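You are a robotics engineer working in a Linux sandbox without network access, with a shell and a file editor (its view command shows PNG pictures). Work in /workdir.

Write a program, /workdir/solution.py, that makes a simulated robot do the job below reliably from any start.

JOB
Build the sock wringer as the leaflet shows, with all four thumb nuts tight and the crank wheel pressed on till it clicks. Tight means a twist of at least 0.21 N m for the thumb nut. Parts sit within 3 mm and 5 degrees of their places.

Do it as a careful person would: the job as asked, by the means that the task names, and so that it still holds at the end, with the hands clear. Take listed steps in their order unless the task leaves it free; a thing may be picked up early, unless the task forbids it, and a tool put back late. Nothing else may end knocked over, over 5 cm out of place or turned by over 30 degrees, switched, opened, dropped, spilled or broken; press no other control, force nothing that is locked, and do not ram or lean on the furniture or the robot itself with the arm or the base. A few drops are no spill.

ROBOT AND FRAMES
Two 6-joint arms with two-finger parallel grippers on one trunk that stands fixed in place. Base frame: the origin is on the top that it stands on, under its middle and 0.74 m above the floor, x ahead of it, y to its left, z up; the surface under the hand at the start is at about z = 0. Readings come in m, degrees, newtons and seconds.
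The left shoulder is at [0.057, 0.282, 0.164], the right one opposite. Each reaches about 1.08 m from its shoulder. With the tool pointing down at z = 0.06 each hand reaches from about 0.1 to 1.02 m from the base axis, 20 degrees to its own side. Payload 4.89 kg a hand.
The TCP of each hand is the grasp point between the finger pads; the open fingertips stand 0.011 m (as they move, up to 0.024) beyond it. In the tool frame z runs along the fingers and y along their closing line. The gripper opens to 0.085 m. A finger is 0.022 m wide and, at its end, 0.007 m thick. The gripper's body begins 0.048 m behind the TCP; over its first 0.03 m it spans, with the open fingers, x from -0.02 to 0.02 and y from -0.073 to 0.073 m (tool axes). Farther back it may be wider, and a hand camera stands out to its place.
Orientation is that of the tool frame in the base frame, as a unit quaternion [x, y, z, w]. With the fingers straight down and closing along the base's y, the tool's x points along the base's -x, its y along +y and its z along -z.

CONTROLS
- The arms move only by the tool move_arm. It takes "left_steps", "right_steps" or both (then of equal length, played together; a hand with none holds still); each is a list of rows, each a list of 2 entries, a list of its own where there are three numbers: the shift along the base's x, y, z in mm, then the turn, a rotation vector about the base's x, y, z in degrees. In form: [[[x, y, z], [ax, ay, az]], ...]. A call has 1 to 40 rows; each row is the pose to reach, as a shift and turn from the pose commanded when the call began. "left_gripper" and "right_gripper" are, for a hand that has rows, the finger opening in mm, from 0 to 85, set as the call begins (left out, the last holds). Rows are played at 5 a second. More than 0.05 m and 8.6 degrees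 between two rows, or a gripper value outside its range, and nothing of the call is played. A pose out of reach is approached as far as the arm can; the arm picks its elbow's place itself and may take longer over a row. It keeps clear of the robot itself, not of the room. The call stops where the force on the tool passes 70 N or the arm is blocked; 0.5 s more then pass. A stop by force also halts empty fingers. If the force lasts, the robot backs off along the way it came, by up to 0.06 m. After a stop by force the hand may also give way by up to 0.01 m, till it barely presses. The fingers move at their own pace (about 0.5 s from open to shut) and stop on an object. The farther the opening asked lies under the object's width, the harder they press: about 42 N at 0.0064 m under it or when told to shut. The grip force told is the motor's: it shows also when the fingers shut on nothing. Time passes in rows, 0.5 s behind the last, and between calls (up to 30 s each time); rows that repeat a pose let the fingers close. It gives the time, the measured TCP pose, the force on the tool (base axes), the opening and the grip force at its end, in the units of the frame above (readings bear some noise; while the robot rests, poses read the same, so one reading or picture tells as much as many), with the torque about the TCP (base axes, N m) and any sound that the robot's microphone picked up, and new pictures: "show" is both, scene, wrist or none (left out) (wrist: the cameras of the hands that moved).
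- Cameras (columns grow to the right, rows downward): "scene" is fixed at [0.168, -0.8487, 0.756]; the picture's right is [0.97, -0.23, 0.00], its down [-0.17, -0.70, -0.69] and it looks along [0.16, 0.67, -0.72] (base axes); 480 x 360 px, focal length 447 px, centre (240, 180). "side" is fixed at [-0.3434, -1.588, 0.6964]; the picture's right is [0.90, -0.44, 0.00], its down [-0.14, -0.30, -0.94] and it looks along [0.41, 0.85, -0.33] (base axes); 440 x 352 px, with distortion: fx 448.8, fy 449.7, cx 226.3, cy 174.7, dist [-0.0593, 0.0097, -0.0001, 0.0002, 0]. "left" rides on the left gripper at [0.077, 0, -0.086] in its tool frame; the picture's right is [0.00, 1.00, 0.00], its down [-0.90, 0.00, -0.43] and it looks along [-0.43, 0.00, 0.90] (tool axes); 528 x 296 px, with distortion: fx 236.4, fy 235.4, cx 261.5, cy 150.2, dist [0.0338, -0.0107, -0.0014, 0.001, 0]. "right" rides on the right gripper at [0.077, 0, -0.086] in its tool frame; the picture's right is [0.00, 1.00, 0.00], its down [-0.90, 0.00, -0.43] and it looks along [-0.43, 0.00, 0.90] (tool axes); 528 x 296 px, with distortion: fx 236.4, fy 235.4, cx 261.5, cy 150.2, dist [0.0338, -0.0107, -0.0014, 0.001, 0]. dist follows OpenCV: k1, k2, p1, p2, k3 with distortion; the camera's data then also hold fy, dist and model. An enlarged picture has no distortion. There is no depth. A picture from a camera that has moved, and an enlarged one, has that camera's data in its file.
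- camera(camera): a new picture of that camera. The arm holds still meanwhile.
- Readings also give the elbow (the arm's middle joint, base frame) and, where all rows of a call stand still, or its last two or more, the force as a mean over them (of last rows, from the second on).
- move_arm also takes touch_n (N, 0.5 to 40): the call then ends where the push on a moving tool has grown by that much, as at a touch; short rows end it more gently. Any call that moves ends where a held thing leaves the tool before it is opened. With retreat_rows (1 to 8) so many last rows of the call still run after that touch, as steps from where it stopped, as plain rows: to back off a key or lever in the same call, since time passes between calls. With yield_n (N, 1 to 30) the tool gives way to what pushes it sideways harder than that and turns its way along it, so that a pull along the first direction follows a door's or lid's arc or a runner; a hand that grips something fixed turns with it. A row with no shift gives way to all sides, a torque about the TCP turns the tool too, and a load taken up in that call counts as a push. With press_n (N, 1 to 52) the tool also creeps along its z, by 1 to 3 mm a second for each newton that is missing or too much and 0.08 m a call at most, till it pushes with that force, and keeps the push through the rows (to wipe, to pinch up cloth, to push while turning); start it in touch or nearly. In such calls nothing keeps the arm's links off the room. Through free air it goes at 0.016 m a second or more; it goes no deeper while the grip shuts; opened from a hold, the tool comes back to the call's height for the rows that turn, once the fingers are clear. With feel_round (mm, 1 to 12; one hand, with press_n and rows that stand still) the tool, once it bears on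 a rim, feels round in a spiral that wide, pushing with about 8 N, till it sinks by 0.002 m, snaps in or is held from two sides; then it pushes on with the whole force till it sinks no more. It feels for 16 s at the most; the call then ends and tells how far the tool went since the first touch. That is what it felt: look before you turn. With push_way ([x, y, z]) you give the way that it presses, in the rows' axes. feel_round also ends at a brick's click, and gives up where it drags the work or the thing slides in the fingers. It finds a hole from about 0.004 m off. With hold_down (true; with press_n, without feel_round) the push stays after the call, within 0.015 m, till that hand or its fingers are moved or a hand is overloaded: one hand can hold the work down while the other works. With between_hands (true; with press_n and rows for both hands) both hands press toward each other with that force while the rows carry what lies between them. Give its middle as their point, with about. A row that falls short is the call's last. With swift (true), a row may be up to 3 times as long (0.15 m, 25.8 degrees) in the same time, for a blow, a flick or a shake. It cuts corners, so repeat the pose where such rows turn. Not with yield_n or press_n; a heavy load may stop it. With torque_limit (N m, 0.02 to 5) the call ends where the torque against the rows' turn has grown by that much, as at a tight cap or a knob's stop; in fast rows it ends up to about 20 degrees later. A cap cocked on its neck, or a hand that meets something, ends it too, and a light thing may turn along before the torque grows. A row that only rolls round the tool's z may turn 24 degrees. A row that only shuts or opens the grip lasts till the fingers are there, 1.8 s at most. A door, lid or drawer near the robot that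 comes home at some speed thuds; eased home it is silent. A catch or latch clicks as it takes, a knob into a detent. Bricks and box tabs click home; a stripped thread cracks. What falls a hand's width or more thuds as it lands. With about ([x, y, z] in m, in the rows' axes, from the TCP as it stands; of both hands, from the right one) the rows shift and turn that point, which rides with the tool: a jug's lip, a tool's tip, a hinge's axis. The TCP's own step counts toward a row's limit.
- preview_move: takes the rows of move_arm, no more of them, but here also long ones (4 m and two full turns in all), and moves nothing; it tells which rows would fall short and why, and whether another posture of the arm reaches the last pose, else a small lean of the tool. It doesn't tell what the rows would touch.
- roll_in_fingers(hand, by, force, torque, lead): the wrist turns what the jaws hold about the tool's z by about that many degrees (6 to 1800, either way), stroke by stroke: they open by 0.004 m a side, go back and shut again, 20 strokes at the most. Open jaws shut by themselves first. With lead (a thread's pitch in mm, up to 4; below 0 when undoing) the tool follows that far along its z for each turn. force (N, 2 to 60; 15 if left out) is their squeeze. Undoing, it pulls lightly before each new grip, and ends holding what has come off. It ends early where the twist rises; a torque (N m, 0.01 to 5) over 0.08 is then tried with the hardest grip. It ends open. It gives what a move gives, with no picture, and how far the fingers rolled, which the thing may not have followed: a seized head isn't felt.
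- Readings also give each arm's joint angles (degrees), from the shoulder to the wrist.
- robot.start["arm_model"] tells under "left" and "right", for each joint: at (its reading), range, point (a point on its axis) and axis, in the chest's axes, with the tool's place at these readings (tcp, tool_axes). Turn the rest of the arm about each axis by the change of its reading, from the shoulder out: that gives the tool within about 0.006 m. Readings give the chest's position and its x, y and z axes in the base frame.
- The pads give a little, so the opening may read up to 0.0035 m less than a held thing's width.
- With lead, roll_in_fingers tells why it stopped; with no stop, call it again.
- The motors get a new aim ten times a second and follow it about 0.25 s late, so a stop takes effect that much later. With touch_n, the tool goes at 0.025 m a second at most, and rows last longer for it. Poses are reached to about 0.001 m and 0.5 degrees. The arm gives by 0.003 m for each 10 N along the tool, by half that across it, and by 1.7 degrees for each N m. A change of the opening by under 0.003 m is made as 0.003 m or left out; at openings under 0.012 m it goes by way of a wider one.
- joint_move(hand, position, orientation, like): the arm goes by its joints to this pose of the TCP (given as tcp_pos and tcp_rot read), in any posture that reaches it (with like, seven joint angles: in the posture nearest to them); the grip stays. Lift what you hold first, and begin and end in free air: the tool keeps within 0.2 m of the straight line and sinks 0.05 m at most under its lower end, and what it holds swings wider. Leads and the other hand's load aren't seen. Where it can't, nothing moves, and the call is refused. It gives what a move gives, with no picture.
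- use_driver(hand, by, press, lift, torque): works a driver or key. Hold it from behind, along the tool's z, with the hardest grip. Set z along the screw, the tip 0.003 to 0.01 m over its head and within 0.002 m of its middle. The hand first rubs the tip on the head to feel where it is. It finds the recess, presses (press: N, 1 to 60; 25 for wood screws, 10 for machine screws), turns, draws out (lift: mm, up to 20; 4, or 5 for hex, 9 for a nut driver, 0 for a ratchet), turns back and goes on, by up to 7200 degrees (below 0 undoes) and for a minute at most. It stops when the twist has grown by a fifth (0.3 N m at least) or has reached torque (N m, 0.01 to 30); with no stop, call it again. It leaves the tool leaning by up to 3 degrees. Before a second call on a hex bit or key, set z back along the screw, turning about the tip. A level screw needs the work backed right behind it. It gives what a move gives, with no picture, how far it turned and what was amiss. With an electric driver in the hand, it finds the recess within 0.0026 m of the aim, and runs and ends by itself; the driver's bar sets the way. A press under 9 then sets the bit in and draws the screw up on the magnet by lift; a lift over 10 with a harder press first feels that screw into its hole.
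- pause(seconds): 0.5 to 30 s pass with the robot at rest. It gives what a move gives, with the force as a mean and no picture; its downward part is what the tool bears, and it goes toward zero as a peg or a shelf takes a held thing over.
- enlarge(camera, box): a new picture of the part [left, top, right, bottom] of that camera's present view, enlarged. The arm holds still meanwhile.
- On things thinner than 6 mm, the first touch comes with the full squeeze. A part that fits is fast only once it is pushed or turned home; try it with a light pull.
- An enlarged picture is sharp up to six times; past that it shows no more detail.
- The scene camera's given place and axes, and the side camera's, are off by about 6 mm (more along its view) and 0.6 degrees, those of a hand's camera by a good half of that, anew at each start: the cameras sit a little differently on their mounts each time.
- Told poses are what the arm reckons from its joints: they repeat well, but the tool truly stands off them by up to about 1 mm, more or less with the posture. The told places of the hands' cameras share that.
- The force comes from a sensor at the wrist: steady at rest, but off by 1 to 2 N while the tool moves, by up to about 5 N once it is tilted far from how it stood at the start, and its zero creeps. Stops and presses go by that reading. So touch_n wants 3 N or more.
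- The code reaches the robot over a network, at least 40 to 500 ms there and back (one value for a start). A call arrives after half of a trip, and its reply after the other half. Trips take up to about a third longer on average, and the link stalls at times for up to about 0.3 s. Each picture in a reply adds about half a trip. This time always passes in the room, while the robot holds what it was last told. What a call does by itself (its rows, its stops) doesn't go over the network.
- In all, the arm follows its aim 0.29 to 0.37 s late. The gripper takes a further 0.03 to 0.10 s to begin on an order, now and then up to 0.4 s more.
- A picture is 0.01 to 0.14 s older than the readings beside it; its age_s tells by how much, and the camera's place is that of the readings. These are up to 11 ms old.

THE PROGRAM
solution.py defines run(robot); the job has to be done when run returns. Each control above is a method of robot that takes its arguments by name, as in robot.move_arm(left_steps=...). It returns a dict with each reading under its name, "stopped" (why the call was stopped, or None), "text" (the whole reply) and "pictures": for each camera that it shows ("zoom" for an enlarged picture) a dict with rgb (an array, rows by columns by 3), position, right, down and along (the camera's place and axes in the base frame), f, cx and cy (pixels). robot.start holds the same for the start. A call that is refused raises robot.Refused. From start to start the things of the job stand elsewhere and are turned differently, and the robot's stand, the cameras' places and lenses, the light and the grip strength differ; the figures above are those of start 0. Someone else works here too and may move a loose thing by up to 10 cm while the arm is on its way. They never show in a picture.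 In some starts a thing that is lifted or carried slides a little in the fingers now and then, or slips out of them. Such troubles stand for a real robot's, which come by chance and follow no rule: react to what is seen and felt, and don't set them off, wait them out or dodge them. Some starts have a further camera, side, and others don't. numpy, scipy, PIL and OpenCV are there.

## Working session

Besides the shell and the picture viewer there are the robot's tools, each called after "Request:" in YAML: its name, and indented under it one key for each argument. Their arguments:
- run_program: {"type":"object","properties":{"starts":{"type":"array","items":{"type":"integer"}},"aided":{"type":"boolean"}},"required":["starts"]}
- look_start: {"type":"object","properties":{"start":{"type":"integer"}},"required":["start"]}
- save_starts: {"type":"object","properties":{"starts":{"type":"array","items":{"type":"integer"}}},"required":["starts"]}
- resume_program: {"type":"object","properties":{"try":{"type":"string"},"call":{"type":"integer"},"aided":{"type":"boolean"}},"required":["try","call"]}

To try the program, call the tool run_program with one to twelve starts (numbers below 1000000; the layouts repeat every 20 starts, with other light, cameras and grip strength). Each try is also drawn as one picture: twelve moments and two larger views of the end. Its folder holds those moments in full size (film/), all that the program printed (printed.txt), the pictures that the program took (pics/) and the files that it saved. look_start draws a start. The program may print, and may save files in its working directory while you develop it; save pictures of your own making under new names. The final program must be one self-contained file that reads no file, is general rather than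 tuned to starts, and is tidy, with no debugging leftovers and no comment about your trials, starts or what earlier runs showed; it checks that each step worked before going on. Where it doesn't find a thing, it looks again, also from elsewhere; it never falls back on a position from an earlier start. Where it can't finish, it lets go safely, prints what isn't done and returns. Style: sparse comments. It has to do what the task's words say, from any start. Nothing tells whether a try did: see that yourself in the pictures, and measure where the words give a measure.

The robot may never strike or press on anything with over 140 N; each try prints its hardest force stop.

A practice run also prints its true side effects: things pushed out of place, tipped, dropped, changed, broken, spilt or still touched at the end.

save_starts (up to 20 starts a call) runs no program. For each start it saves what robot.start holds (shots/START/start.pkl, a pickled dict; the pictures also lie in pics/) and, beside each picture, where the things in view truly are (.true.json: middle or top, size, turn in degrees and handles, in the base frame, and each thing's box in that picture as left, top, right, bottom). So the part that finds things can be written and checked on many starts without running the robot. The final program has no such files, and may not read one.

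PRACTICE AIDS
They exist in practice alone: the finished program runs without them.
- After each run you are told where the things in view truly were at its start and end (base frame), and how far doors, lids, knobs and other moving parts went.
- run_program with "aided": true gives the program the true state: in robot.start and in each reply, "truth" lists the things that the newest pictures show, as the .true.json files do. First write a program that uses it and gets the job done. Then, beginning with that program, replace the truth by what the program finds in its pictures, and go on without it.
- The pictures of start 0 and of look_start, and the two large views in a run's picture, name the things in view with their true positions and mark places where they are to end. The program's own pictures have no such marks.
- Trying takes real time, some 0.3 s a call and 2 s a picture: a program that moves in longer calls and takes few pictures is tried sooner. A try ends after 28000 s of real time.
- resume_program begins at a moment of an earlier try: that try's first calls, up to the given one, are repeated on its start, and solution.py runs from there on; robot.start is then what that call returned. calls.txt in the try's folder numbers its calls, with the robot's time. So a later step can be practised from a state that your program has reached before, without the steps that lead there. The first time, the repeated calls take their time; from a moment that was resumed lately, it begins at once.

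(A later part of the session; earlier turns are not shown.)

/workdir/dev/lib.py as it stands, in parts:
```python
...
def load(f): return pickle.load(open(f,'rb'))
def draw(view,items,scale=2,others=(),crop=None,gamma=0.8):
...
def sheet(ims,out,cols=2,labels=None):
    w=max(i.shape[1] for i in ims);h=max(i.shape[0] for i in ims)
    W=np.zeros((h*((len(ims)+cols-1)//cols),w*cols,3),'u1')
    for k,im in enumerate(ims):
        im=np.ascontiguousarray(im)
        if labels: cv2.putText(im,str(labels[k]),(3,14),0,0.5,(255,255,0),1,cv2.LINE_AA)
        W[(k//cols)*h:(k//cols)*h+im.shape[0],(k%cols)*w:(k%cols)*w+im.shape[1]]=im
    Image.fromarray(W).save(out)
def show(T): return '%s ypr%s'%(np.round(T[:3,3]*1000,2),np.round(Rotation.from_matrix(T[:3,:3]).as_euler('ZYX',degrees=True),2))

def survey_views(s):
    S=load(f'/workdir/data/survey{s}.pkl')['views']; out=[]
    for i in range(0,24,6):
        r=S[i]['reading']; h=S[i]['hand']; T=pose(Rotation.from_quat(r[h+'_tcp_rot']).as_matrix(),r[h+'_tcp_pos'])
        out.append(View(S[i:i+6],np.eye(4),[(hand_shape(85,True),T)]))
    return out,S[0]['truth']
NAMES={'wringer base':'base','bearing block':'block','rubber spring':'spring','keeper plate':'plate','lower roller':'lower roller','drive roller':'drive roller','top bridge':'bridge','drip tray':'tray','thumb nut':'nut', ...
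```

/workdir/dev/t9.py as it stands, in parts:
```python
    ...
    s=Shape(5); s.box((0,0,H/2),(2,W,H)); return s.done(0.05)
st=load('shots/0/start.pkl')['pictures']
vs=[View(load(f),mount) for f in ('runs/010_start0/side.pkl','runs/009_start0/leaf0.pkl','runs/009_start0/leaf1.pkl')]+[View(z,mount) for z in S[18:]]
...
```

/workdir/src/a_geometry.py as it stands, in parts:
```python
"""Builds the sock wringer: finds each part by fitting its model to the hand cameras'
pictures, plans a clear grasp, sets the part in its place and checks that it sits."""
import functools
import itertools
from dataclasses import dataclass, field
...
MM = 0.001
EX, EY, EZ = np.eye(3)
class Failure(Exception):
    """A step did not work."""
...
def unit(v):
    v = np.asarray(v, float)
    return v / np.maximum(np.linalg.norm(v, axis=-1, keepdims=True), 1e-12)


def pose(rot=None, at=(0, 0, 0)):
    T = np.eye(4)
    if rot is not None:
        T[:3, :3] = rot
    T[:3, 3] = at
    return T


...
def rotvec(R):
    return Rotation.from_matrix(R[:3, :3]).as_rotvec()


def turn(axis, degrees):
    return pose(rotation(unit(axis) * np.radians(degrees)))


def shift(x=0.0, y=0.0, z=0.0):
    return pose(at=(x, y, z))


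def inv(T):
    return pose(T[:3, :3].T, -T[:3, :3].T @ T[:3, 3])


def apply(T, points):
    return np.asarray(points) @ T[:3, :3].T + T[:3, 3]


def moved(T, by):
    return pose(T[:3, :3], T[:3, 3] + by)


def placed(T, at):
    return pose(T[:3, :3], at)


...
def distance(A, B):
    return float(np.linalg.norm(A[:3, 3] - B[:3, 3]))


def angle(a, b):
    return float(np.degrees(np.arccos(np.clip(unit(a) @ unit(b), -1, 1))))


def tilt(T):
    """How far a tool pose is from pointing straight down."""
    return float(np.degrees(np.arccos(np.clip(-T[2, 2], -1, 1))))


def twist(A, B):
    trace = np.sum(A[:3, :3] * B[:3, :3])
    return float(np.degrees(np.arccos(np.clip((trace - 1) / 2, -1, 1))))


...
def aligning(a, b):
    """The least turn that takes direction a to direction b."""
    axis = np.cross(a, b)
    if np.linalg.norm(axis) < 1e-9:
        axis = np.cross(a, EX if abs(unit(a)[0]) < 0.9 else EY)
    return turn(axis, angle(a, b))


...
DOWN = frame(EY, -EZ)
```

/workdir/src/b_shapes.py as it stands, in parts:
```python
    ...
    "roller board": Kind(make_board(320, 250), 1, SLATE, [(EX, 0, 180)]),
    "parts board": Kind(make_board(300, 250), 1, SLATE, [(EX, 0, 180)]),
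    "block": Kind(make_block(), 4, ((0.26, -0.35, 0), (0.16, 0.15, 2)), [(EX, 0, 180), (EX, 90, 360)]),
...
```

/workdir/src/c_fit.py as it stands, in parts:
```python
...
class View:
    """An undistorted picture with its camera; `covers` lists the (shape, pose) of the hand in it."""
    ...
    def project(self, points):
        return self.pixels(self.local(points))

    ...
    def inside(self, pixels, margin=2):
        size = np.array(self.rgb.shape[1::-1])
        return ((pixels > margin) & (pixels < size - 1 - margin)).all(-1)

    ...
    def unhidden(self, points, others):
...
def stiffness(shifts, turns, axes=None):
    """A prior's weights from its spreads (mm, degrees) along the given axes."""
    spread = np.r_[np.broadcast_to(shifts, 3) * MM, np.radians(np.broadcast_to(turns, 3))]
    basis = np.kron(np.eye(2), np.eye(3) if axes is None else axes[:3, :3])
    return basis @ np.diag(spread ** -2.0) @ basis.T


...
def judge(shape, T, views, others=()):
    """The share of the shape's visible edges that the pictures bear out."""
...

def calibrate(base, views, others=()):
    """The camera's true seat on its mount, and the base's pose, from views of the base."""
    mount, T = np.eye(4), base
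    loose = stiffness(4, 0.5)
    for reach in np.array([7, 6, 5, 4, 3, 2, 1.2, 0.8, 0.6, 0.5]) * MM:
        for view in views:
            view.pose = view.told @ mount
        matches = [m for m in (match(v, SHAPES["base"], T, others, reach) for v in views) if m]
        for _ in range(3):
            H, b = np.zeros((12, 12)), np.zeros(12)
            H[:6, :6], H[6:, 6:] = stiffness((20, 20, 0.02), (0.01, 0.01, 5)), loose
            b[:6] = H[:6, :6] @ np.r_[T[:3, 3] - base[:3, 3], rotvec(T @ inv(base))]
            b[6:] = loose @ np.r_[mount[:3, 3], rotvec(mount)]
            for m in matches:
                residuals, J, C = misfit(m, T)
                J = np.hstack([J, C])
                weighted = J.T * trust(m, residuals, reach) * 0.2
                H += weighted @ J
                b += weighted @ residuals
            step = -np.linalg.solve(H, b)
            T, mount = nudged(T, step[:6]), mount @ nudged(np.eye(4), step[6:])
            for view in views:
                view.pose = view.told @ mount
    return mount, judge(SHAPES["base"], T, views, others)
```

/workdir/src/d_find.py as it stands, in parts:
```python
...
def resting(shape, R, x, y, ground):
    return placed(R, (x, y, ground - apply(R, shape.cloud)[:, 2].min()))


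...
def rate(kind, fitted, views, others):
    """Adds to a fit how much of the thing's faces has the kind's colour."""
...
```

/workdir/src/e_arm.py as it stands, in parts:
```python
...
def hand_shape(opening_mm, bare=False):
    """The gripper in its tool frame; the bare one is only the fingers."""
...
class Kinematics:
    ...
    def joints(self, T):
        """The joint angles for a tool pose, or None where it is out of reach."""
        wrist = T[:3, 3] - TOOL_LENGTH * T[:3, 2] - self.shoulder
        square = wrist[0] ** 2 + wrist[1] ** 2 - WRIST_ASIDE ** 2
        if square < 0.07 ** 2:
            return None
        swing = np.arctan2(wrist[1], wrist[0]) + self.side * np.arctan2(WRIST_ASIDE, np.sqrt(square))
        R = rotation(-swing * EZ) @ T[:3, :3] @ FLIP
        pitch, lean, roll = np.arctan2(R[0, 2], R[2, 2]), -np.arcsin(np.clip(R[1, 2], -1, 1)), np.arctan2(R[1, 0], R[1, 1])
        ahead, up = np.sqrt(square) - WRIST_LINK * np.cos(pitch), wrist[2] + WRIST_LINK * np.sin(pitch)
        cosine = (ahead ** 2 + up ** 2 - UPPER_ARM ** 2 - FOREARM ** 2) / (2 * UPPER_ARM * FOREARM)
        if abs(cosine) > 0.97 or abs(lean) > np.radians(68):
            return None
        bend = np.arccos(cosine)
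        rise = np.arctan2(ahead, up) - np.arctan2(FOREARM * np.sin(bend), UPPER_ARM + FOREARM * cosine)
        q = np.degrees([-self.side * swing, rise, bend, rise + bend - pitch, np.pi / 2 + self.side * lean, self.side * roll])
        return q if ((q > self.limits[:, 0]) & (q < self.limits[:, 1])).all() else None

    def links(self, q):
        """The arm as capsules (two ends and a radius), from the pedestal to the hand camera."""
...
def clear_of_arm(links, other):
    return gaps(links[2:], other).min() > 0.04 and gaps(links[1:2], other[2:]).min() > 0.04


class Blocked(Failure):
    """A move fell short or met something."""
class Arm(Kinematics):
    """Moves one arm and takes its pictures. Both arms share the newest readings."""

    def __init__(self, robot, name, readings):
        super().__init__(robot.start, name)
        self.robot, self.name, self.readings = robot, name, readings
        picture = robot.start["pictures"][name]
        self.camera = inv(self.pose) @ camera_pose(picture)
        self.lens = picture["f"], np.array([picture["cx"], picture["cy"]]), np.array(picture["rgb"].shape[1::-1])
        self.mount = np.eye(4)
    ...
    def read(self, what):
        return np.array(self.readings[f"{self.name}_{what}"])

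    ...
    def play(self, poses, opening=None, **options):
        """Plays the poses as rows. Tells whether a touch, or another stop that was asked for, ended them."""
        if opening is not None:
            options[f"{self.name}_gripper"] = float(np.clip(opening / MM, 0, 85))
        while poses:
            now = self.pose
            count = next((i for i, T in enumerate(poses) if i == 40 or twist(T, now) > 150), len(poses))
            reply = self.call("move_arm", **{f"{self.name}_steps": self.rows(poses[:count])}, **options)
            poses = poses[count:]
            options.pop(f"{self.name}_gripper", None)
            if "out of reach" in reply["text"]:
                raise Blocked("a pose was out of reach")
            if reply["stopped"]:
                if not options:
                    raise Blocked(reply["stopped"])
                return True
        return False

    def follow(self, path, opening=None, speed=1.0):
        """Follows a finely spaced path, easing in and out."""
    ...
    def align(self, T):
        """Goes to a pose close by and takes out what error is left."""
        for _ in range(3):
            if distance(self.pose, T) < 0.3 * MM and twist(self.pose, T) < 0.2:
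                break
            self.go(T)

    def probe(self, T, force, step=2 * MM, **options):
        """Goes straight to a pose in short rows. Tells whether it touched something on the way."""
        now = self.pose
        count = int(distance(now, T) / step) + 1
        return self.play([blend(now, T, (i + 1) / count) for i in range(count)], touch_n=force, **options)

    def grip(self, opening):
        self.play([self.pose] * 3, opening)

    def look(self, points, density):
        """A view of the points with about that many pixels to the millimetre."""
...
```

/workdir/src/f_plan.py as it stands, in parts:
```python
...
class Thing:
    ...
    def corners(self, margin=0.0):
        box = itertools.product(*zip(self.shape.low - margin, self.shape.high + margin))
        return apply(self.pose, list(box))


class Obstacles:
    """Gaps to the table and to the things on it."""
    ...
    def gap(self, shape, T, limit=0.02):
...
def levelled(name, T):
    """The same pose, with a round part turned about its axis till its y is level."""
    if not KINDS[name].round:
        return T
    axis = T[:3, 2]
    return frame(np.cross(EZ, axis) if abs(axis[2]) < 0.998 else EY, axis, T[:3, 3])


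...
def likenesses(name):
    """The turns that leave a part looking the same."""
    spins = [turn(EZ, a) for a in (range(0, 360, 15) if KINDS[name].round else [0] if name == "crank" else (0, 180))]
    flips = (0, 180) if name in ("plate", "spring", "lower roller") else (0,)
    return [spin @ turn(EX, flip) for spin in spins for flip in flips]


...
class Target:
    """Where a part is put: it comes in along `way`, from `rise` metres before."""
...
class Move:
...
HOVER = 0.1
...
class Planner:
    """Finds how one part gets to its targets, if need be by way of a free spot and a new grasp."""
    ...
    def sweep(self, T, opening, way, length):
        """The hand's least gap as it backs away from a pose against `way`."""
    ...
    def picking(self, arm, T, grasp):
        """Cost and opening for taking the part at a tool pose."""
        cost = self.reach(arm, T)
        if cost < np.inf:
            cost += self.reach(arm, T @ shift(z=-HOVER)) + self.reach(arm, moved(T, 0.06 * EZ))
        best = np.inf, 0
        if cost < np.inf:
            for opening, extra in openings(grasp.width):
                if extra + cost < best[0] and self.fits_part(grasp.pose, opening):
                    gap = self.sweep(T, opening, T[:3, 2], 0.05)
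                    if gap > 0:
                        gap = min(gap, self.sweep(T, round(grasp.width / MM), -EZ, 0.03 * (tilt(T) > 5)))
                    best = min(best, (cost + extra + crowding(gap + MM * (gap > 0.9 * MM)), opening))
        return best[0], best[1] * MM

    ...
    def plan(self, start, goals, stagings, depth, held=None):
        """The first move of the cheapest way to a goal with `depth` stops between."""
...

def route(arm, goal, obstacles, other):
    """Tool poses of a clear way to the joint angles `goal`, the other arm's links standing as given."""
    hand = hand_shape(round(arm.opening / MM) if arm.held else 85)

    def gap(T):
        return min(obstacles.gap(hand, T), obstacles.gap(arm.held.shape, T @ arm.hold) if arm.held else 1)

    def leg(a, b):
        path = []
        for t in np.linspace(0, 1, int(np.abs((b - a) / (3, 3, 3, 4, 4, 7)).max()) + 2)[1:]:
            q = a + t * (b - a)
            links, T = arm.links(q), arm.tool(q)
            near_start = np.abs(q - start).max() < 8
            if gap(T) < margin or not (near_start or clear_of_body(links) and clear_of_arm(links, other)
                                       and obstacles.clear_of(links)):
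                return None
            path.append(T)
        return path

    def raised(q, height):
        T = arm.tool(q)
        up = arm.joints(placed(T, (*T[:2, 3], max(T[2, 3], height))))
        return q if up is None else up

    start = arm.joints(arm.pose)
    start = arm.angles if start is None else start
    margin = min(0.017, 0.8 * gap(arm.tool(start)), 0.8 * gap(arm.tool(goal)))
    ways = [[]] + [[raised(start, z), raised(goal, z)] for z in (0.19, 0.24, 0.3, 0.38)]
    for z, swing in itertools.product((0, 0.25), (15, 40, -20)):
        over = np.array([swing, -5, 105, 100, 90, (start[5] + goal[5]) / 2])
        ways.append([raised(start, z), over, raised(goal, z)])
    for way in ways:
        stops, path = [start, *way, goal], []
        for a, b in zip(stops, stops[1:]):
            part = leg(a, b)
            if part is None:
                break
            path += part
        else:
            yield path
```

```bash
cd /workdir; df -h /workdir | tail -1; du -sh runs data shots
python3 - <<'E'
import re
p='src/f_plan.py'; s=open(p).read()
s=s.replace('''def route(arm, goal, obstacles, other):
    """Tool poses of a clear way to the joint angles `goal`, the other arm's links standing as given."""
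    hand = hand_shape(round(arm.opening / MM) if arm.held else 85)
''','''def route(arm, goal, obstacles, other, opening=None):
    """Tool poses of a clear way to the joint angles `goal`, the other arm's links standing as given."""
    hand = hand_shape(round((arm.opening if opening is None else opening) / MM))
''')
s=s.replace('''    margin = min(0.017, 0.8 * gap(arm.tool(start)), 0.8 * gap(arm.tool(goal)))
''','''    if gap(arm.tool(goal)) < MM:
        return None
    margin = min(0.017, gap(arm.tool(start)) - 2 * MM, 0.8 * gap(arm.tool(goal)))
''')
s=s.replace('''        else:
            yield path
''','''        else:
            return path
    return None
''')
s=s.replace("gap = self.sweep(T, opening, T[:3, 2], 0.05)","gap = self.sweep(T, opening, T[:3, 2], HOVER)")
open(p,'w').write(s)
E
cat > src/g_bench.py <<'E'

# ---------------------------------------------------------------- the table and what lies on it

TABLE = np.array([(-0.1, -0.7), (0.72, 0.7)])
STATIONS = [("right", 0.42, -0.4), ("right", 0.33, -0.1), ("left", 0.42, 0.22), ("left", 0.19, 0.17)]
FURTHER = [("right", 0.16, 0.0), ("right", 0.19, -0.25), ("left", 0.3, 0.5), ("right", 0.25, -0.55), ("left", 0.45, -0.05)]


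def believed(fitted):
    return fitted.support > 0.3 and fitted.colour > 0.25 and fitted.score > 0.62


def facing(arm, R, point, height):
    """The tool pose, turned by R, whose camera looks at a point from that height."""
    camera = R @ arm.camera
    along = camera[:3, 2]
    return moved(R, point - along * (point[2] - height) / along[2] - camera[:3, 3])


class Bench:
    """What is known of the things on the table, and the looking that keeps it true."""

    def __init__(self, robot):
        readings = dict(robot.start)
        self.arms = {name: Arm(robot, name, readings) for name in ("right", "left")}
        self.arms["right"].other, self.arms["left"].other = self.arms["left"], self.arms["right"]
        self.things = []

    def named(self, name):
        return [t for t in self.things if t.name == name]

    @property
    def base(self):
        return self.named("base")[0]

    def others(self, *without):
        return [(t.shape, t.pose) for t in self.things if t not in without]

    def ground(self, x, y):
        boards = (t for t in self.things if t.name in BOARDS)
        return BOARD * MM * any(t.shape.depth(apply(inv(t.pose), (x, y, t.pose[2, 3]))) < 0 for t in boards)

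    def missing(self):
        return [name for name, kind in KINDS.items() if len(self.named(name)) < kind.count]

    def travel(self, arm, T, opening=None, then=()):
        """Takes a hand to a pose, with the other arm clear of that and of the poses that come then."""
        goal, other = arm.joints(T), arm.other
        if goal is None:
            raise Blocked("a pose is out of reach")
        obstacles = Obstacles([t for t in self.things if t is not arm.held])
        needed = [arm.links(q) for q in map(arm.joints, [T, *then]) if q is not None]
        for park in [None, *PARKS]:
            standing = other.links(other.angles if park is None else park)
            path = all(clear_of_arm(links, standing) for links in needed) and route(arm, goal, obstacles, standing, opening)
            aside = path and park is not None and route(other, park, obstacles, arm.links(arm.angles))
            if aside:
                other.follow(aside)
            if aside or path and park is None:
                arm.follow(path, opening, 0.7 if arm.held else 1.0)
                if arm.held:
                    arm.held.pose = arm.pose @ arm.hold
                return
        raise Blocked("no clear way was found")

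    def park(self, arm):
        if not any(np.abs(arm.angles - park).max() < 3 for park in PARKS):
            self.travel(arm, arm.tool(PARKS[0]))

    def overview(self, name, x, y):
        """A wide view from high over a spot."""
        arm, R = self.arms[name], turn(EY, 12) @ DOWN
        self.park(arm.other)
        self.travel(arm, moved(R, (x, y, 0.45) - apply(R, arm.camera[:3, 3])), 0.085)
        return arm.look([(x + a, y + b, 0) for a in (-0.15, 0.2) for b in (-0.42, 0.42)], 1.55)

    def find(self, names, views, region=TABLE):
        """Adds the things of these kinds that the views show and that are not yet known."""
        for name in names:
            count = KINDS[name].count - len(self.named(name))
            for found in detect(name, views, region, self.ground, self.others(), count) if count else ():
                if believed(found):
                    self.things.append(Thing(name, self.settled(name, found.pose)))

    def settled(self, name, T):
        """The pose made level, where a thing lies flat but for the error of the fit."""
        shape = SHAPES[name]
        if name == "leaflet":
            return T
        if KINDS[name].round and abs(T[2, 2]) < 0.7:
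            up = unit(EZ - T[2, 2] * T[:3, 2])
        else:
            k = np.argmax(np.abs(T[2, :3]))
            up = T[:3, k] * np.sign(T[2, k])
        if angle(up, EZ) < np.degrees(0.9 * MM / shape.reach) + 0.3 or name in FIXTURES:
            ground = 0 if name in FIXTURES else self.ground(*T[:2, 3])
            flat = resting(shape, aligning(up, EZ) @ T, *T[:2, 3], ground)
            T = flat if distance(flat, T) < 1.5 * MM or name in FIXTURES else T
        return levelled(name, T)

    def calibrate(self, arm, views):
        """Learns how the arm's camera sits from views all round the base."""
        self.park(arm.other)
        close, middle = [], self.base.pose[:3, 3] + (0, 0, 0.04)
        for yaw, height in ((0, 0.3), (80, 0.35), (155, 0.29), (-80, 0.29), (-150, 0.35), (40, 0.29), (-40, 0.35)):
            if len(close) < 4:
                with suppress(Blocked):
                    self.travel(arm, facing(arm, turn(EZ, yaw) @ DOWN, middle, height), 0.085)
                    close.append(arm.look(self.base.corners(0.01), 1.9))
        mount, fitted = calibrate(self.base.pose, close + views, self.others(self.base))
        if min(judge(self.base.shape, fitted.pose, [view]).support for view in close) < 0.25:
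            return False
        arm.mount, self.base.pose = mount, fitted.pose
        return True

    def survey(self):
        for arm in self.arms.values():
            arm.go(placed(arm.pose, (*arm.pose[:2, 3], max(0.38, arm.pose[2, 3]))))
        waiting = list(self.arms.values())
        for _ in range(4):
            self.things = []
            views = [self.overview(*station) for station in STATIONS]
            self.find(("leaflet", "base"), views)
            if self.named("base") and self.named("leaflet"):
                waiting = [arm for arm in waiting[::-1] if not self.calibrate(
                    arm, [view for view, station in zip(views, STATIONS) if station[0] == arm.name])]
            if not waiting:
                self.things = [self.base]
                self.find(KINDS, views)
                self.search(self.missing(), FURTHER)
                return
        raise Failure("the base and the leaflet were not found")

    def search(self, names, stations):
        """Looks from one station after another till no thing of these kinds is missing."""
        for station in stations:
            if set(names) & set(self.missing()):
                with suppress(Blocked):
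                    self.update([self.overview(*station)])

    def update(self, views, region=TABLE):
        """Forgets the loose things that the views show to be gone, and finds them anew."""
        for thing in [t for t in self.things if t.loose and not any(t is arm.held for arm in self.arms.values())]:
            kind, others = KINDS[thing.name], self.others(thing)
            clear = [v for v in views if self.in_sight(thing, v)]
            if clear and not believed(rate(kind, judge(kind.shape, thing.pose, clear, others), clear, others)):
                if not believed(refine(kind, thing.pose, clear, others)):
                    self.things.remove(thing)
        self.find([name for name in self.missing() if name not in FIXTURES], views, region)

    def in_sight(self, thing, view):
        faces = view.faces(thing.shape, thing.pose)
        seen = view.inside(view.project(faces)) & view.unhidden(faces, self.others(thing))
        return len(faces) > 0 and seen.mean() > 0.8 and angle(view.eye - thing.pose[:3, 3], EZ) < 50

    def inspect(self, part, views):
        """Fits a loose part to close views. Tells whether it is still there."""
        kind, others = KINDS[part.name], self.others(part)
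        fitted = refine(kind, part.pose, views, others)
        if fitted.support < 0.6:
            fitted = refine(kind, part.pose, views, others, thorough=True)
        newest = rate(kind, judge(kind.shape, fitted.pose, views[-1:], others), views[-1:], others)
        if believed(newest):
            part.pose = self.settled(part.name, fitted.pose)
        return believed(newest)

    def move_base(self, T):
        self.base.pose = T
        for thing in self.things:
            if thing.seat is not None:
                thing.pose = T @ thing.seat

    def sight_base(self, arm):
        """Fits the base anew from where the hand stands."""
        base = self.base
        view = arm.look(base.corners(0.005), 2.4)
        fitted = fit(base.shape, base.pose, [view], self.others(base), prior=FLAT)
        if fitted.support < 0.3:
            raise Failure("the base is not where it was")
        self.move_base(fitted.pose)

    def spots(self, part):
        """Free, flat places to put a part down on, the best first."""
        grid = np.array([(x, y, 0.004) for x in np.arange(0.16, 0.47, 0.02) for y in np.arange(-0.4, 0.5, 0.02)])
        room = np.full(len(grid), 0.13)
        for thing in self.things:
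            if thing.name in BOARDS:
                own = np.abs(apply(inv(thing.pose), grid)[:, :2]) - thing.shape.high[:2]
                edge = np.abs(own.max(1)) if thing.name == "parts board" else own.max(1)
                room[edge < part.shape.reach + 0.006] = 0
            elif thing is not part:
                low = apply(thing.pose, thing.shape.cloud[::3])
                room = np.minimum(room, cKDTree(low[:, :2]).query(grid[:, :2])[0] - 0.04 * (thing.name == "leaflet"))
        merit = room - 0.06 * np.linalg.norm(grid[:, :2] - (0.3, part.pose[1, 3] / 2), axis=1)
        spots = []
        for i in np.argsort(-merit):
            if room[i] > part.shape.reach + 0.01 and all(np.linalg.norm(grid[i] - s) > 0.12 for s in spots):
                spots.append(grid[i])
        return spots[:3]
E
cat > src/h_job.py <<'E'

# ---------------------------------------------------------------- the job

def seats(places, z, R=np.eye(4)):
    return [placed(R, np.array([x, y, z]) * MM) for x, y in places]


ENDS = [(-STUD_X, 0), (STUD_X, 0)]
STUDS = [(-STUD_X, -STUD_Y), (STUD_X, STUD_Y), (-STUD_X, STUD_Y), (STUD_X, -STUD_Y)]
ACROSS, ALONG = turn(EZ, 90), turn(EY, 90)
STEPS = [("drip tray", "tray", seats([(0, 0)], 20)),
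         ("lower blocks", "block", seats(ENDS, 33.5, ACROSS)),
         ("lower roller", "lower roller", seats([(0, 0)], 45, ALONG)),
         ("upper blocks", "block", seats(ENDS, 70.5, ACROSS)),
         ("drive roller", "drive roller", seats([(0, 0)], 82, ALONG)),
         ("keeper plates", "plate", seats(ENDS, 94, ACROSS)),
         ("springs", "spring", seats(STUDS, 107)),
         ("bridge", "bridge", seats([(0, 0)], 120)),
         ("thumb nuts", "nut", seats(STUDS, 132.5))]
STANCES = {"block": [np.eye(4), turn(EX, 90), turn(EY, 90), turn(EY, -90)], "lower roller": [], "drive roller": []}


class Job(Bench):
    """Takes the parts one by one and fits them."""

    def vacant(self, places):
        taken = [t.seat for t in self.things if t.seat is not None]
        return [seat for seat in places if all(distance(seat, other) > 0.005 for other in taken)]

    def goals(self, name, places):
        goals = []
        for seat in self.vacant(places):
            T = self.base.pose @ seat
            rise = (STUD_TOP + 12) * MM - apply(T, SHAPES[name].cloud)[:, 2].min()
            turns = likenesses(name)
            if name == "drive roller":
                turns = turns + [turn(EY, 180) @ same for same in turns]
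            goals += [Target(T @ same, -EZ, rise, True, lean=15) for same in turns]
        return goals

    def stagings(self, part):
        targets = []
        for rank, (x, y, _) in enumerate(self.spots(part)):
            for stance, yaw in itertools.product(STANCES.get(part.name, [np.eye(4)]), range(0, 360, 30)):
                T = resting(part.shape, turn(EZ, yaw) @ stance, x, y, self.ground(x, y))
                targets.append(Target(T, -EZ, 0.05, cost=0.15 * rank))
        return targets

    def choose(self, parts, places, held=None):
        """The part that is easiest to bring to one of the places, with its first move."""
        goals = self.goals(parts[0].name, places)
        planners = [Planner(self.arms.values(), part, self.things) for part in parts]
        best, least = None, np.inf
        for depth in range(3):
            for planner in planners if least > 2.5 + 3 * depth else ():
                part = planner.part
                move = planner.plan(part.pose, goals, self.stagings(part) if depth else [], depth, held)
                if move and move.cost + 2.5 * depth < least:
                    best, least = (part, move), move.cost + 2.5 * depth
        return best or (None, None)

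    def approach(self, part, move, places):
        """Brings a hand over a part and makes sure of its pose. Gives the move that suits it then."""
        arm, views = move.arm, []
        self.park(arm.other)
        hover = part.pose @ move.grasp.pose @ shift(z=-HOVER)
        sides = [moved(hover, 0.03 * EZ) @ shift(y=side * 0.08) for side in (1, -1)]
        for T in sorted(sides, key=lambda T: distance(T, arm.pose)):
            if not views:
                with suppress(Blocked):
                    self.travel(arm, T, move.opening)
                    views.append(arm.look(part.corners(0.008), self.density(part)))
        for _ in range(3):
            grasp = part.pose @ move.grasp.pose
            self.travel(arm, grasp @ shift(z=-HOVER), move.opening, [grasp])
            views.append(arm.look(part.corners(0.008), self.density(part)))
            if not self.inspect(part, views):
                self.things.remove(part)
                return None
            _, move = self.choose([part], places)
            if move is None or move.arm is not arm:
                return None
            hover = part.pose @ move.grasp.pose @ shift(z=-HOVER)
            if distance(hover, arm.pose) < 0.015 and twist(hover, arm.pose) < 10:
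                break
        return move

    @staticmethod
    def density(part):
        return float(np.clip(0.16 / part.shape.reach, 2.4, 6))

    def take(self, part, move):
        arm, grasp = move.arm, part.pose @ move.grasp.pose
        self.travel(arm, grasp @ shift(z=-HOVER), move.opening, [grasp])
        arm.go(grasp @ shift(z=-0.05))
        arm.align(grasp @ shift(z=-0.05))
        if arm.probe(grasp, 7, 4 * MM):
            arm.go(arm.pose @ shift(z=-0.08))
            raise Failure(f"the hand met something on its way to the {part.name}")
        arm.grip(move.grasp.width - (0.003 if part.name == "tray" else 0.008))
        if abs(arm.opening - move.grasp.width + MM) > 3.5 * MM:
            arm.grip(move.opening)
            arm.go(arm.pose @ shift(z=-HOVER))
            raise Failure(f"the {part.name} was not gripped")
        arm.held, arm.hold = part, inv(arm.pose) @ part.pose
        arm.go(moved(arm.pose, 0.06 * EZ), speed=0.5)
        part.pose = arm.pose @ arm.hold

    def check_hold(self, arm, width):
        """Measures how the part sits in the fingers."""
        part = arm.held
        part.pose = arm.pose @ arm.hold
        if arm.opening > width - 4.5 * MM:
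            view = arm.look(part.corners(0.005), 1.5 * self.density(part))
            snug = stiffness((1, 0.3, 1), (0.2, 0.5, 0.2), arm.pose)
            fitted = fit(part.shape, part.pose, [view], prior=snug)
            if fitted.support > 0.25:
                part.pose, arm.hold = fitted.pose, inv(arm.pose) @ fitted.pose
                return
        arm.held = None
        self.things.remove(part)
        raise Failure(f"the {part.name} slipped out")

    def put(self, move, places):
        """Carries the held part to its target and lets go of it there."""
        arm, part, width = move.arm, move.arm.held, move.grasp.width
        target = move.target
        for _ in range(4):
            T = target.pose @ inv(arm.hold)
            self.travel(arm, moved(T, -target.rise * target.way), then=[T])
            self.check_hold(arm, width)
            if target.final:
                seat = inv(self.base.pose) @ target.pose
                self.sight_base(arm)
                target.pose = self.base.pose @ seat
            T = target.pose @ inv(arm.hold)
            arm.align(moved(T, -target.rise * target.way))
            if part.name == "nut" and target.final:
                return self.screw(arm, part, seat, T)
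            end = moved(T, -move.drop * target.way)
            if not arm.probe(moved(end, -0.006 * target.way), 12, 4 * MM):
                arm.probe(moved(end, (0 if move.drop else 0.003) * target.way), 4, 1.5 * MM)
            if (end[:3, 3] - arm.pose[:3, 3]) @ target.way < 2.5 * MM:
                break
            arm.go(moved(T, -target.rise * target.way), speed=0.3)
        else:
            raise Failure(f"the {part.name} did not go down")
        arm.grip(move.release)
        arm.held, part.pose = None, levelled(part.name, target.pose)
        arm.go(arm.pose @ shift(z=-HOVER), speed=0.5)
        if target.final:
            part.seat = seat
            self.verify(arm, part)

    def verify(self, arm, part):
        view = arm.look(part.corners(0.008), self.density(part))
        fitted = fit(part.shape, part.pose, [view], self.others(part))
        return fitted

    def screw(self, arm, part, seat, T):
        raise SystemExit

    def fit_parts(self, name, places):
        for _ in range(8 * len(places)):
            if not self.vacant(places):
                return
            if not any(t.loose for t in self.named(name)):
                self.search([name], STATIONS + FURTHER)
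            parts = [t for t in self.named(name) if t.loose]
            if not parts:
                raise Failure(f"no {name} was found")
            part, move = self.choose(parts, places)
            if move is None:
                raise Failure(f"no way to take the {name} was found")
            move = self.approach(part, move, places)
            if move:
                self.take(part, move)
                self.put(move, places)
        raise Failure(f"the {name} could not be fitted")


def run(robot):
    job = Job(robot)
    job.survey()
    for title, name, places in STEPS:
        job.fit_parts(name, places)
E
sed -i 's/^import itertools$/import itertools\nfrom contextlib import suppress/' src/a_geometry.py
cat > dev/hooks.py <<'E'

# ---- development hooks (not part of the final program)
import pickle, time, sys, os, traceback
np.set_printoptions(precision=4,suppress=True,linewidth=200)
_LOG=open('log.txt','a'); _S=dict(calls=0,t=0.0,views=0,job=None,depth=0)
def log(*a):
    _LOG.write('%4d %6.1f '%(_S['calls'],_S['t'])+'  '*_S['depth']+' '.join(str(x) for x in a)+'\n'); _LOG.flush()
def show(T): return '%s ypr%s'%(np.round(T[:3,3]*1000,1),np.round(Rotation.from_matrix(T[:3,:3]).as_euler('ZYX',degrees=True),1))
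def diff(A,B,axes=None):
    R=np.eye(3) if axes is None else axes[:3,:3]
    return 'd%s r%s'%(np.round((A[:3,3]-B[:3,3])@R*1000,2),np.round(np.degrees(rotvec(A@inv(B)))@R,2))
_SN={id(s):n for n,s in SHAPES.items()}
class _Robot:
    def __init__(s,r): s.r=r; s.start=r.start; s.Refused=r.Refused
    def __getattr__(s,n):
        f=getattr(s.r,n)
        def g(**k):
            try: r=f(**k)
            except s.r.Refused as e: log('REFUSED',n,e); raise
            _S['calls']+=1; _S['t']=r.get('time_s',_S['t'])
            if n!='enlarge':
                h=k.get('hand') or ('left' if 'left_steps' in k else 'right')
                opts={a:(b if not isinstance(b,float) else round(b,2)) for a,b in k.items() if 'steps' not in a}
                if n!='move_arm' or r['stopped'] or 'out of reach' in r['text'] or set(opts)-{h+'_gripper'} or opts and opts[h+'_gripper']<r[h+'_opening']*1000-1:
                    log('>',n,h,len(k.get(h+'_steps',[])),opts,'p',np.round(np.array(r[h+'_tcp_pos'])*1000,1),'F',r[h+'_wrist_force'],'M',r[h+'_wrist_torque'],'o',r[h+'_opening'],r[h+'_grasp_force'],'|',r['stopped'] or '')
                extra=[l for l in r['text'].split('\n') if not any(l.startswith(p) for p in ('time_s','left_','right_','chest'))]
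                if extra and (n!='move_arm' or len(extra)>1 or 'reach' in extra[0] or r['stopped']): log('  text:',' / '.join(extra)[:500])
            return r
        return g
def _brief(x):
    if isinstance(x,Thing): return x.name+show(x.pose)
    if isinstance(x,Arm): return x.name
    if isinstance(x,Move): return 'Move(%s w%.0f o%.0f rel%.0f drop%.0f cost%.2f %s lean%.0f at %s)'%(x.arm.name,x.grasp.width*1000,x.opening*1000,x.release*1000,x.drop*1000,x.cost,'final' if x.target.final else 'stage',tilt(x.target.pose@x.grasp.pose),show(x.target.pose))
    if isinstance(x,Fit): return 'Fit(%.2f/%.2f n%d %s)'%(x.support,x.colour,x.count,show(x.pose))
    if isinstance(x,np.ndarray) and x.shape==(4,4): return show(x)
    if isinstance(x,(tuple,list)): return '['+', '.join(_brief(y) for y in x)+']' if x and isinstance(x[0],(Thing,Fit,str)) else '..'
    if isinstance(x,(str,float,int,bool,np.bool_)) or x is None: return str(x)
    return '.'
def _trace(cls,name,enter=True):
    f=getattr(cls,name)
    def g(self,*a,**k):
        if enter: log(name,*map(_brief,a)); _S['depth']+=1
        t=time.process_time()
        try: r=f(self,*a,**k)
        except Failure as e: log('!!',name,type(e).__name__,e); raise
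        finally:
            if enter: _S['depth']-=1
        if not enter or r is not None: log(name,'->',_brief(r),'%.1fs'%(time.process_time()-t))
        return r
    setattr(cls,name,g)
for _n in TRACE_IN:
    if hasattr(Job,_n): _trace(Job,_n)
for _n in TRACE_OUT:
    if hasattr(Job,_n): _trace(Job,_n,False)
_travel=Bench.travel
def _t(self,arm,T,*a,**k):
    try: return _travel(self,arm,T,*a,**k)
    except Failure as e: log('!! travel',arm.name,show(T),e); raise
Bench.travel=_t
def _state(job):
    return dict(things=[(t.name,t.pose,t.seat) for t in job.things],arms={n:dict(mount=a.mount,hold=a.hold,held=job.things.index(a.held) if a.held in job.things else None) for n,a in job.arms.items()},
                readings={k:v for k,v in job.arms['left'].readings.items() if k not in('pictures','truth')},calls=_S['calls'])
_look=Arm.look
def _l(self,points,density):
    v=_look(self,points,density); _S['views']+=1; v.index=_S['views']; os.makedirs('v',exist_ok=True)
    pickle.dump(dict(png=cv2.imencode('.png',v.rgb)[1],f=v.f,centre=v.centre,told=v.told,arm=self.name,tool=self.pose,opening=self.opening,state=_state(_S['job']),why=sys._getframe(1).f_code.co_name),open('v/%03d.pkl'%v.index,'wb'))
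    return v
Arm.look=_l
_fit=fit
def fit(shape,start,views,*a,**k):
    r=_fit(shape,start,views,*a,**k); who=sys._getframe(1).f_code.co_name
    if who not in ('refine',):
        tool=inv(inv(views[-1].covers[0][1])) if 'hold' in who else None
        log('fit',who,_SN[id(shape)],[v.index for v in views],'sup %.2f n%d'%(r.support,r.count),diff(r.pose,start,tool))
    return r
_refine=refine
def refine(kind,T,views,others,*a,**k):
    r=_refine(kind,T,views,others,*a,**k); who=sys._getframe(1).f_code.co_name
    if who!='detect': log('refine',who,_SN[id(kind.shape)],[v.index for v in views],_brief(r),diff(r.pose,T))
    return r
_detect=detect
def detect(name,views,*a,**k):
    t=time.process_time(); r=_detect(name,views,*a,**k); log('detect',name,[v.index for v in views],'%.1fs'%(time.process_time()-t),_brief(r)); return r
_calibrate=calibrate
def calibrate(base,views,others):
    m,f=_calibrate(base,views,others); log('calibrate',[v.index for v in views],diff(m,np.eye(4)),_brief(f),[round(judge(SHAPES['base'],f.pose,[v]).support,2) for v in views]); return m,f
_init=Job.__init__
def _i(self,robot):
    if RESUME:
        st=pickle.load(open(RESUME,'rb')); first=pickle.load(open(os.path.dirname(RESUME)+'/start.pkl','rb')); now=robot.start
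        robot.start=first; _init(self,robot); rd=self.arms['left'].readings; rd.update(st['readings']); rd.update({k:v for k,v in now.items() if k in st['readings']})
        self.things=[Thing(*t) for t in st['things']]; _S['calls']=st['calls']
        for n,a in st['arms'].items():
            A=self.arms[n]; A.mount=a['mount']; A.hold=a['hold']; A.held=None if a['held'] is None else self.things[a['held']]
        self.survey=lambda:None; pickle.dump(first,open('start.pkl','wb'))
    else:
        _init(self,robot); pickle.dump(robot.start,open('start.pkl','wb'))
    _S['job']=self
Job.__init__=_i
def checkpoint():
    if _S.get('saved')!=_S['calls']:
        _S['saved']=_S['calls']; pickle.dump(_state(_S['job']),open('cp%04d.pkl'%_S['calls'],'wb')); log('== checkpoint',_S['calls'])
def _cp(name):
    f=getattr(Job,name)
    def g(self,*a,**k):
        if not any(x.held for x in self.arms.values()): checkpoint()
        return f(self,*a,**k)
    setattr(Job,name,g)
for _n in CHECKPOINTS:
    if hasattr(Job,_n): _cp(_n)
_run=run
def run(robot):
    t=time.time()
    try: _run(_Robot(robot))
    except SystemExit: log('exit')
    except Exception as e:
        log(traceback.format_exc()); print('CRASH',repr(e),traceback.format_exc().split('\n')[-4].strip())
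    if _S['job']: checkpoint()
    print('calls',_S['calls'],'sim %.0f real %.0f cpu %.0f'%(_S['t'],time.time()-t,time.process_time()))
E
cat > dev/build.py <<'E'
"""build.py [final] | [resume=path] [extra=file]"""
import glob,sys
args=dict((a.split('=')+[1])[:2] for a in sys.argv[1:])
text='\n'.join(open(f).read() for f in sorted(glob.glob('/workdir/src/*.py')))
if 'final' not in args:
    if 'extra' in args: text+='\n'+open(args['extra']).read()
    text+='\nRESUME=%r\n'%args.get('resume')+open('/workdir/dev/config.py').read()+open('/workdir/dev/hooks.py').read()
compile(text,'solution.py','exec')
open('/workdir/solution.py','w').write(text)
print(len(text.split('\n')),'lines')
E
cat > dev/config.py <<'E'
TRACE_IN=['fit_parts','approach','take','put','screw','search','press_crank','recover']
TRACE_OUT=['choose','inspect']
CHECKPOINTS=['approach','fit_parts','fit_crank']
E
cat >> dev/lib.py <<'E'
def rview(run,i,mount=None):
    """(view, record) of a recorded look"""
    d=load(glob.glob(f'/workdir/runs/{run}*/v/{i:03d}.pkl')[0]); v=View.__new__(View)
    v.rgb=cv2.imdecode(d['png'],1); v.f=d['f']; v.centre=d['centre']; v.told=d['told']; v.blurs={}; v.index=i
    v.pose=v.told@(d['state']['arms'][d['arm']]['mount'] if mount is None else mount); v.covers=[(hand_shape(round(d['opening']/MM),True),d['tool'])]
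    return v,d
def rothers(d): return [(SHAPES[n],T) for n,T,_ in d['state']['things']]
E
python3 dev/build.py
```

```text
/dev/vda        252G  2.2G   79G   3% /
543M	runs
255M	data
56M	shots
1848 lines
```

Request:
run_program:
  starts: [0]

```text
start 0: the program ran to its end; ended at 138 s after 122 calls; force stops 0; side effects: none; picture: runs/012_start0/film.png
truly, at the start (base frame, m): wringer base middle [0.34, -0.141, 0.069], turned -83.0 degrees; bearing block middle [0.411, 0.268, 0.027], turned 64.0 degrees; rubber spring middle [0.31, 0.208, 0.016], turned 0.0 degrees; bearing block middle [0.445, 0.182, 0.027], turned -90.0 degrees; rubber spring middle [0.305, 0.116, 0.016], turned 79.0 degrees; bearing block middle [0.425, 0.131, 0.027], turned 120.0 degrees; rubber spring middle [0.382, 0.192, 0.016], turned 9.0 degrees; bearing block middle [0.445, 0.074, 0.027], turned -90.0 degrees; rubber spring middle [0.48, 0.279, 0.016], turned -107.0 degrees; keeper plate middle [0.332, 0.282, 0.013], turned -2.0 degrees; keeper plate middle [0.345, 0.095, 0.013], turned 0.0 degrees; lower roller middle [0.222, -0.425, 0.026], turned 180.0 degrees; drive roller middle [0.29, -0.433, 0.026], turned 180.0 degrees; top bridge middle [0.378, -0.425, 0.019], turned -90.0 degrees; drip tray middle [0.477, -0.385, 0.013], turned -90.0 degrees; thumb nut middle [0.223, 0.245, 0.016], turned -90.0 degrees
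truly, at the end (base frame, m): wringer base middle [0.34, -0.141, 0.069], turned -83.0 degrees; bearing block middle [0.411, 0.268, 0.027], turned 64.0 degrees; rubber spring middle [0.31, 0.208, 0.016], turned 0.0 degrees; bearing block middle [0.445, 0.182, 0.027], turned -90.0 degrees; rubber spring middle [0.305, 0.116, 0.016], turned 79.0 degrees; bearing block middle [0.425, 0.131, 0.027], turned 120.0 degrees; rubber spring middle [0.382, 0.192, 0.016], turned 9.0 degrees; bearing block middle [0.445, 0.074, 0.027], turned -90.0 degrees; rubber spring middle [0.48, 0.279, 0.016], turned -107.0 degrees; keeper plate middle [0.332, 0.282, 0.013], turned -2.0 degrees; keeper plate middle [0.345, 0.095, 0.013], turned 0.0 degrees; lower roller middle [0.222, -0.425, 0.026], turned 180.0 degrees; drive roller middle [0.29, -0.433, 0.026], turned 180.0 degrees; top bridge middle [0.378, -0.425, 0.019], turned -90.0 degrees; drip tray middle [0.477, -0.385, 0.013], turned -90.0 degrees; thumb nut middle [0.223, 0.245, 0.016], turned -90.0 degrees
CRASH Failure('the base and the leaflet were not found') File "solution.py", line 1469, in survey
calls 122 sim 135 real 173 cpu 18
```

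```bash
cd /workdir; cat runs/012_start0/log.txt | cut -c1-260
```

```text
  32   31.0 detect leaflet [1, 2, 3, 4] 1.9s [Fit(0.16/0.38 n189 [ 495.5 -216.5  137. ] ypr[179.8  30.7  -1.5])]
  32   31.0 detect base [1, 2, 3, 4] 1.8s [Fit(0.47/0.87 n1176 [ 335.6 -138.9    2.6] ypr[97.7  1.8 -0.4])]
  62   65.7 detect leaflet [5, 6, 7, 8] 1.7s [Fit(0.18/0.29 n171 [ 497.9 -285.1  129.4] ypr[-178.1   31.7   -0. ])]
  62   65.7 detect base [5, 6, 7, 8] 1.8s [Fit(0.47/0.89 n1173 [ 336.  -141.1    2.8] ypr[96.9  0.2 -0.7])]
  92  100.4 detect leaflet [9, 10, 11, 12] 1.9s [Fit(0.27/0.15 n285 [ 427.  -158.1  130.3] ypr[179.8  34.   -1.1])]
  92  100.4 detect base [9, 10, 11, 12] 1.7s [Fit(0.48/0.87 n1187 [ 335.9 -138.8    2.7] ypr[97.6  1.7 -0.9])]
 122  135.1 detect leaflet [13, 14, 15, 16] 1.7s [Fit(0.18/0.29 n171 [ 496.7 -285.2  131.3] ypr[-178.2   31.8    1.3])]
 122  135.1 detect base [13, 14, 15, 16] 1.7s [Fit(0.45/0.90 n1166 [ 336.  -144.4    3.1] ypr[97.7 -1.9 -0.3])]
 122  135.1 Traceback (most recent call last):
  File "solution.py", line 1842, in run
    try: _run(_Robot(robot))
         ~~~~^^^^^^^^^^^^^^^
  File "solution.py", line 1721, in run
    job.survey()
    ~~~~~~~~~~^^
  File "solution.py", line 1469, in survey
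    raise Failure("the base and the leaflet were not found")
<run_path>.Failure: the base and the leaflet were not found

 122  135.1 == checkpoint 122
```

```bash
cd /workdir; cat > dev/t12.py <<'E'
exec(open('/workdir/dev/lib.py').read())
vs=[rview('012',i)[0] for i in (1,2,3,4)]
F=detect('leaflet',vs,np.array([(0.5,-0.3),(0.7,0.2)]),lambda x,y:0,[],1); print(F[0].support,F[0].colour,show(F[0].pose))
sheet([cv2.resize(draw(v,[(SHAPES['leaflet'],F[0].pose)],1),None,fx=.5,fy=.5,interpolation=cv2.INTER_AREA) for v in vs],'pics/a.png',2)
E
python3 dev/t12.py
```

```text
0.7710991985529803 0.6888283491134644 [ 595.   -129.26  141.76] ypr[ 0.06 31.1  -0.02]
```

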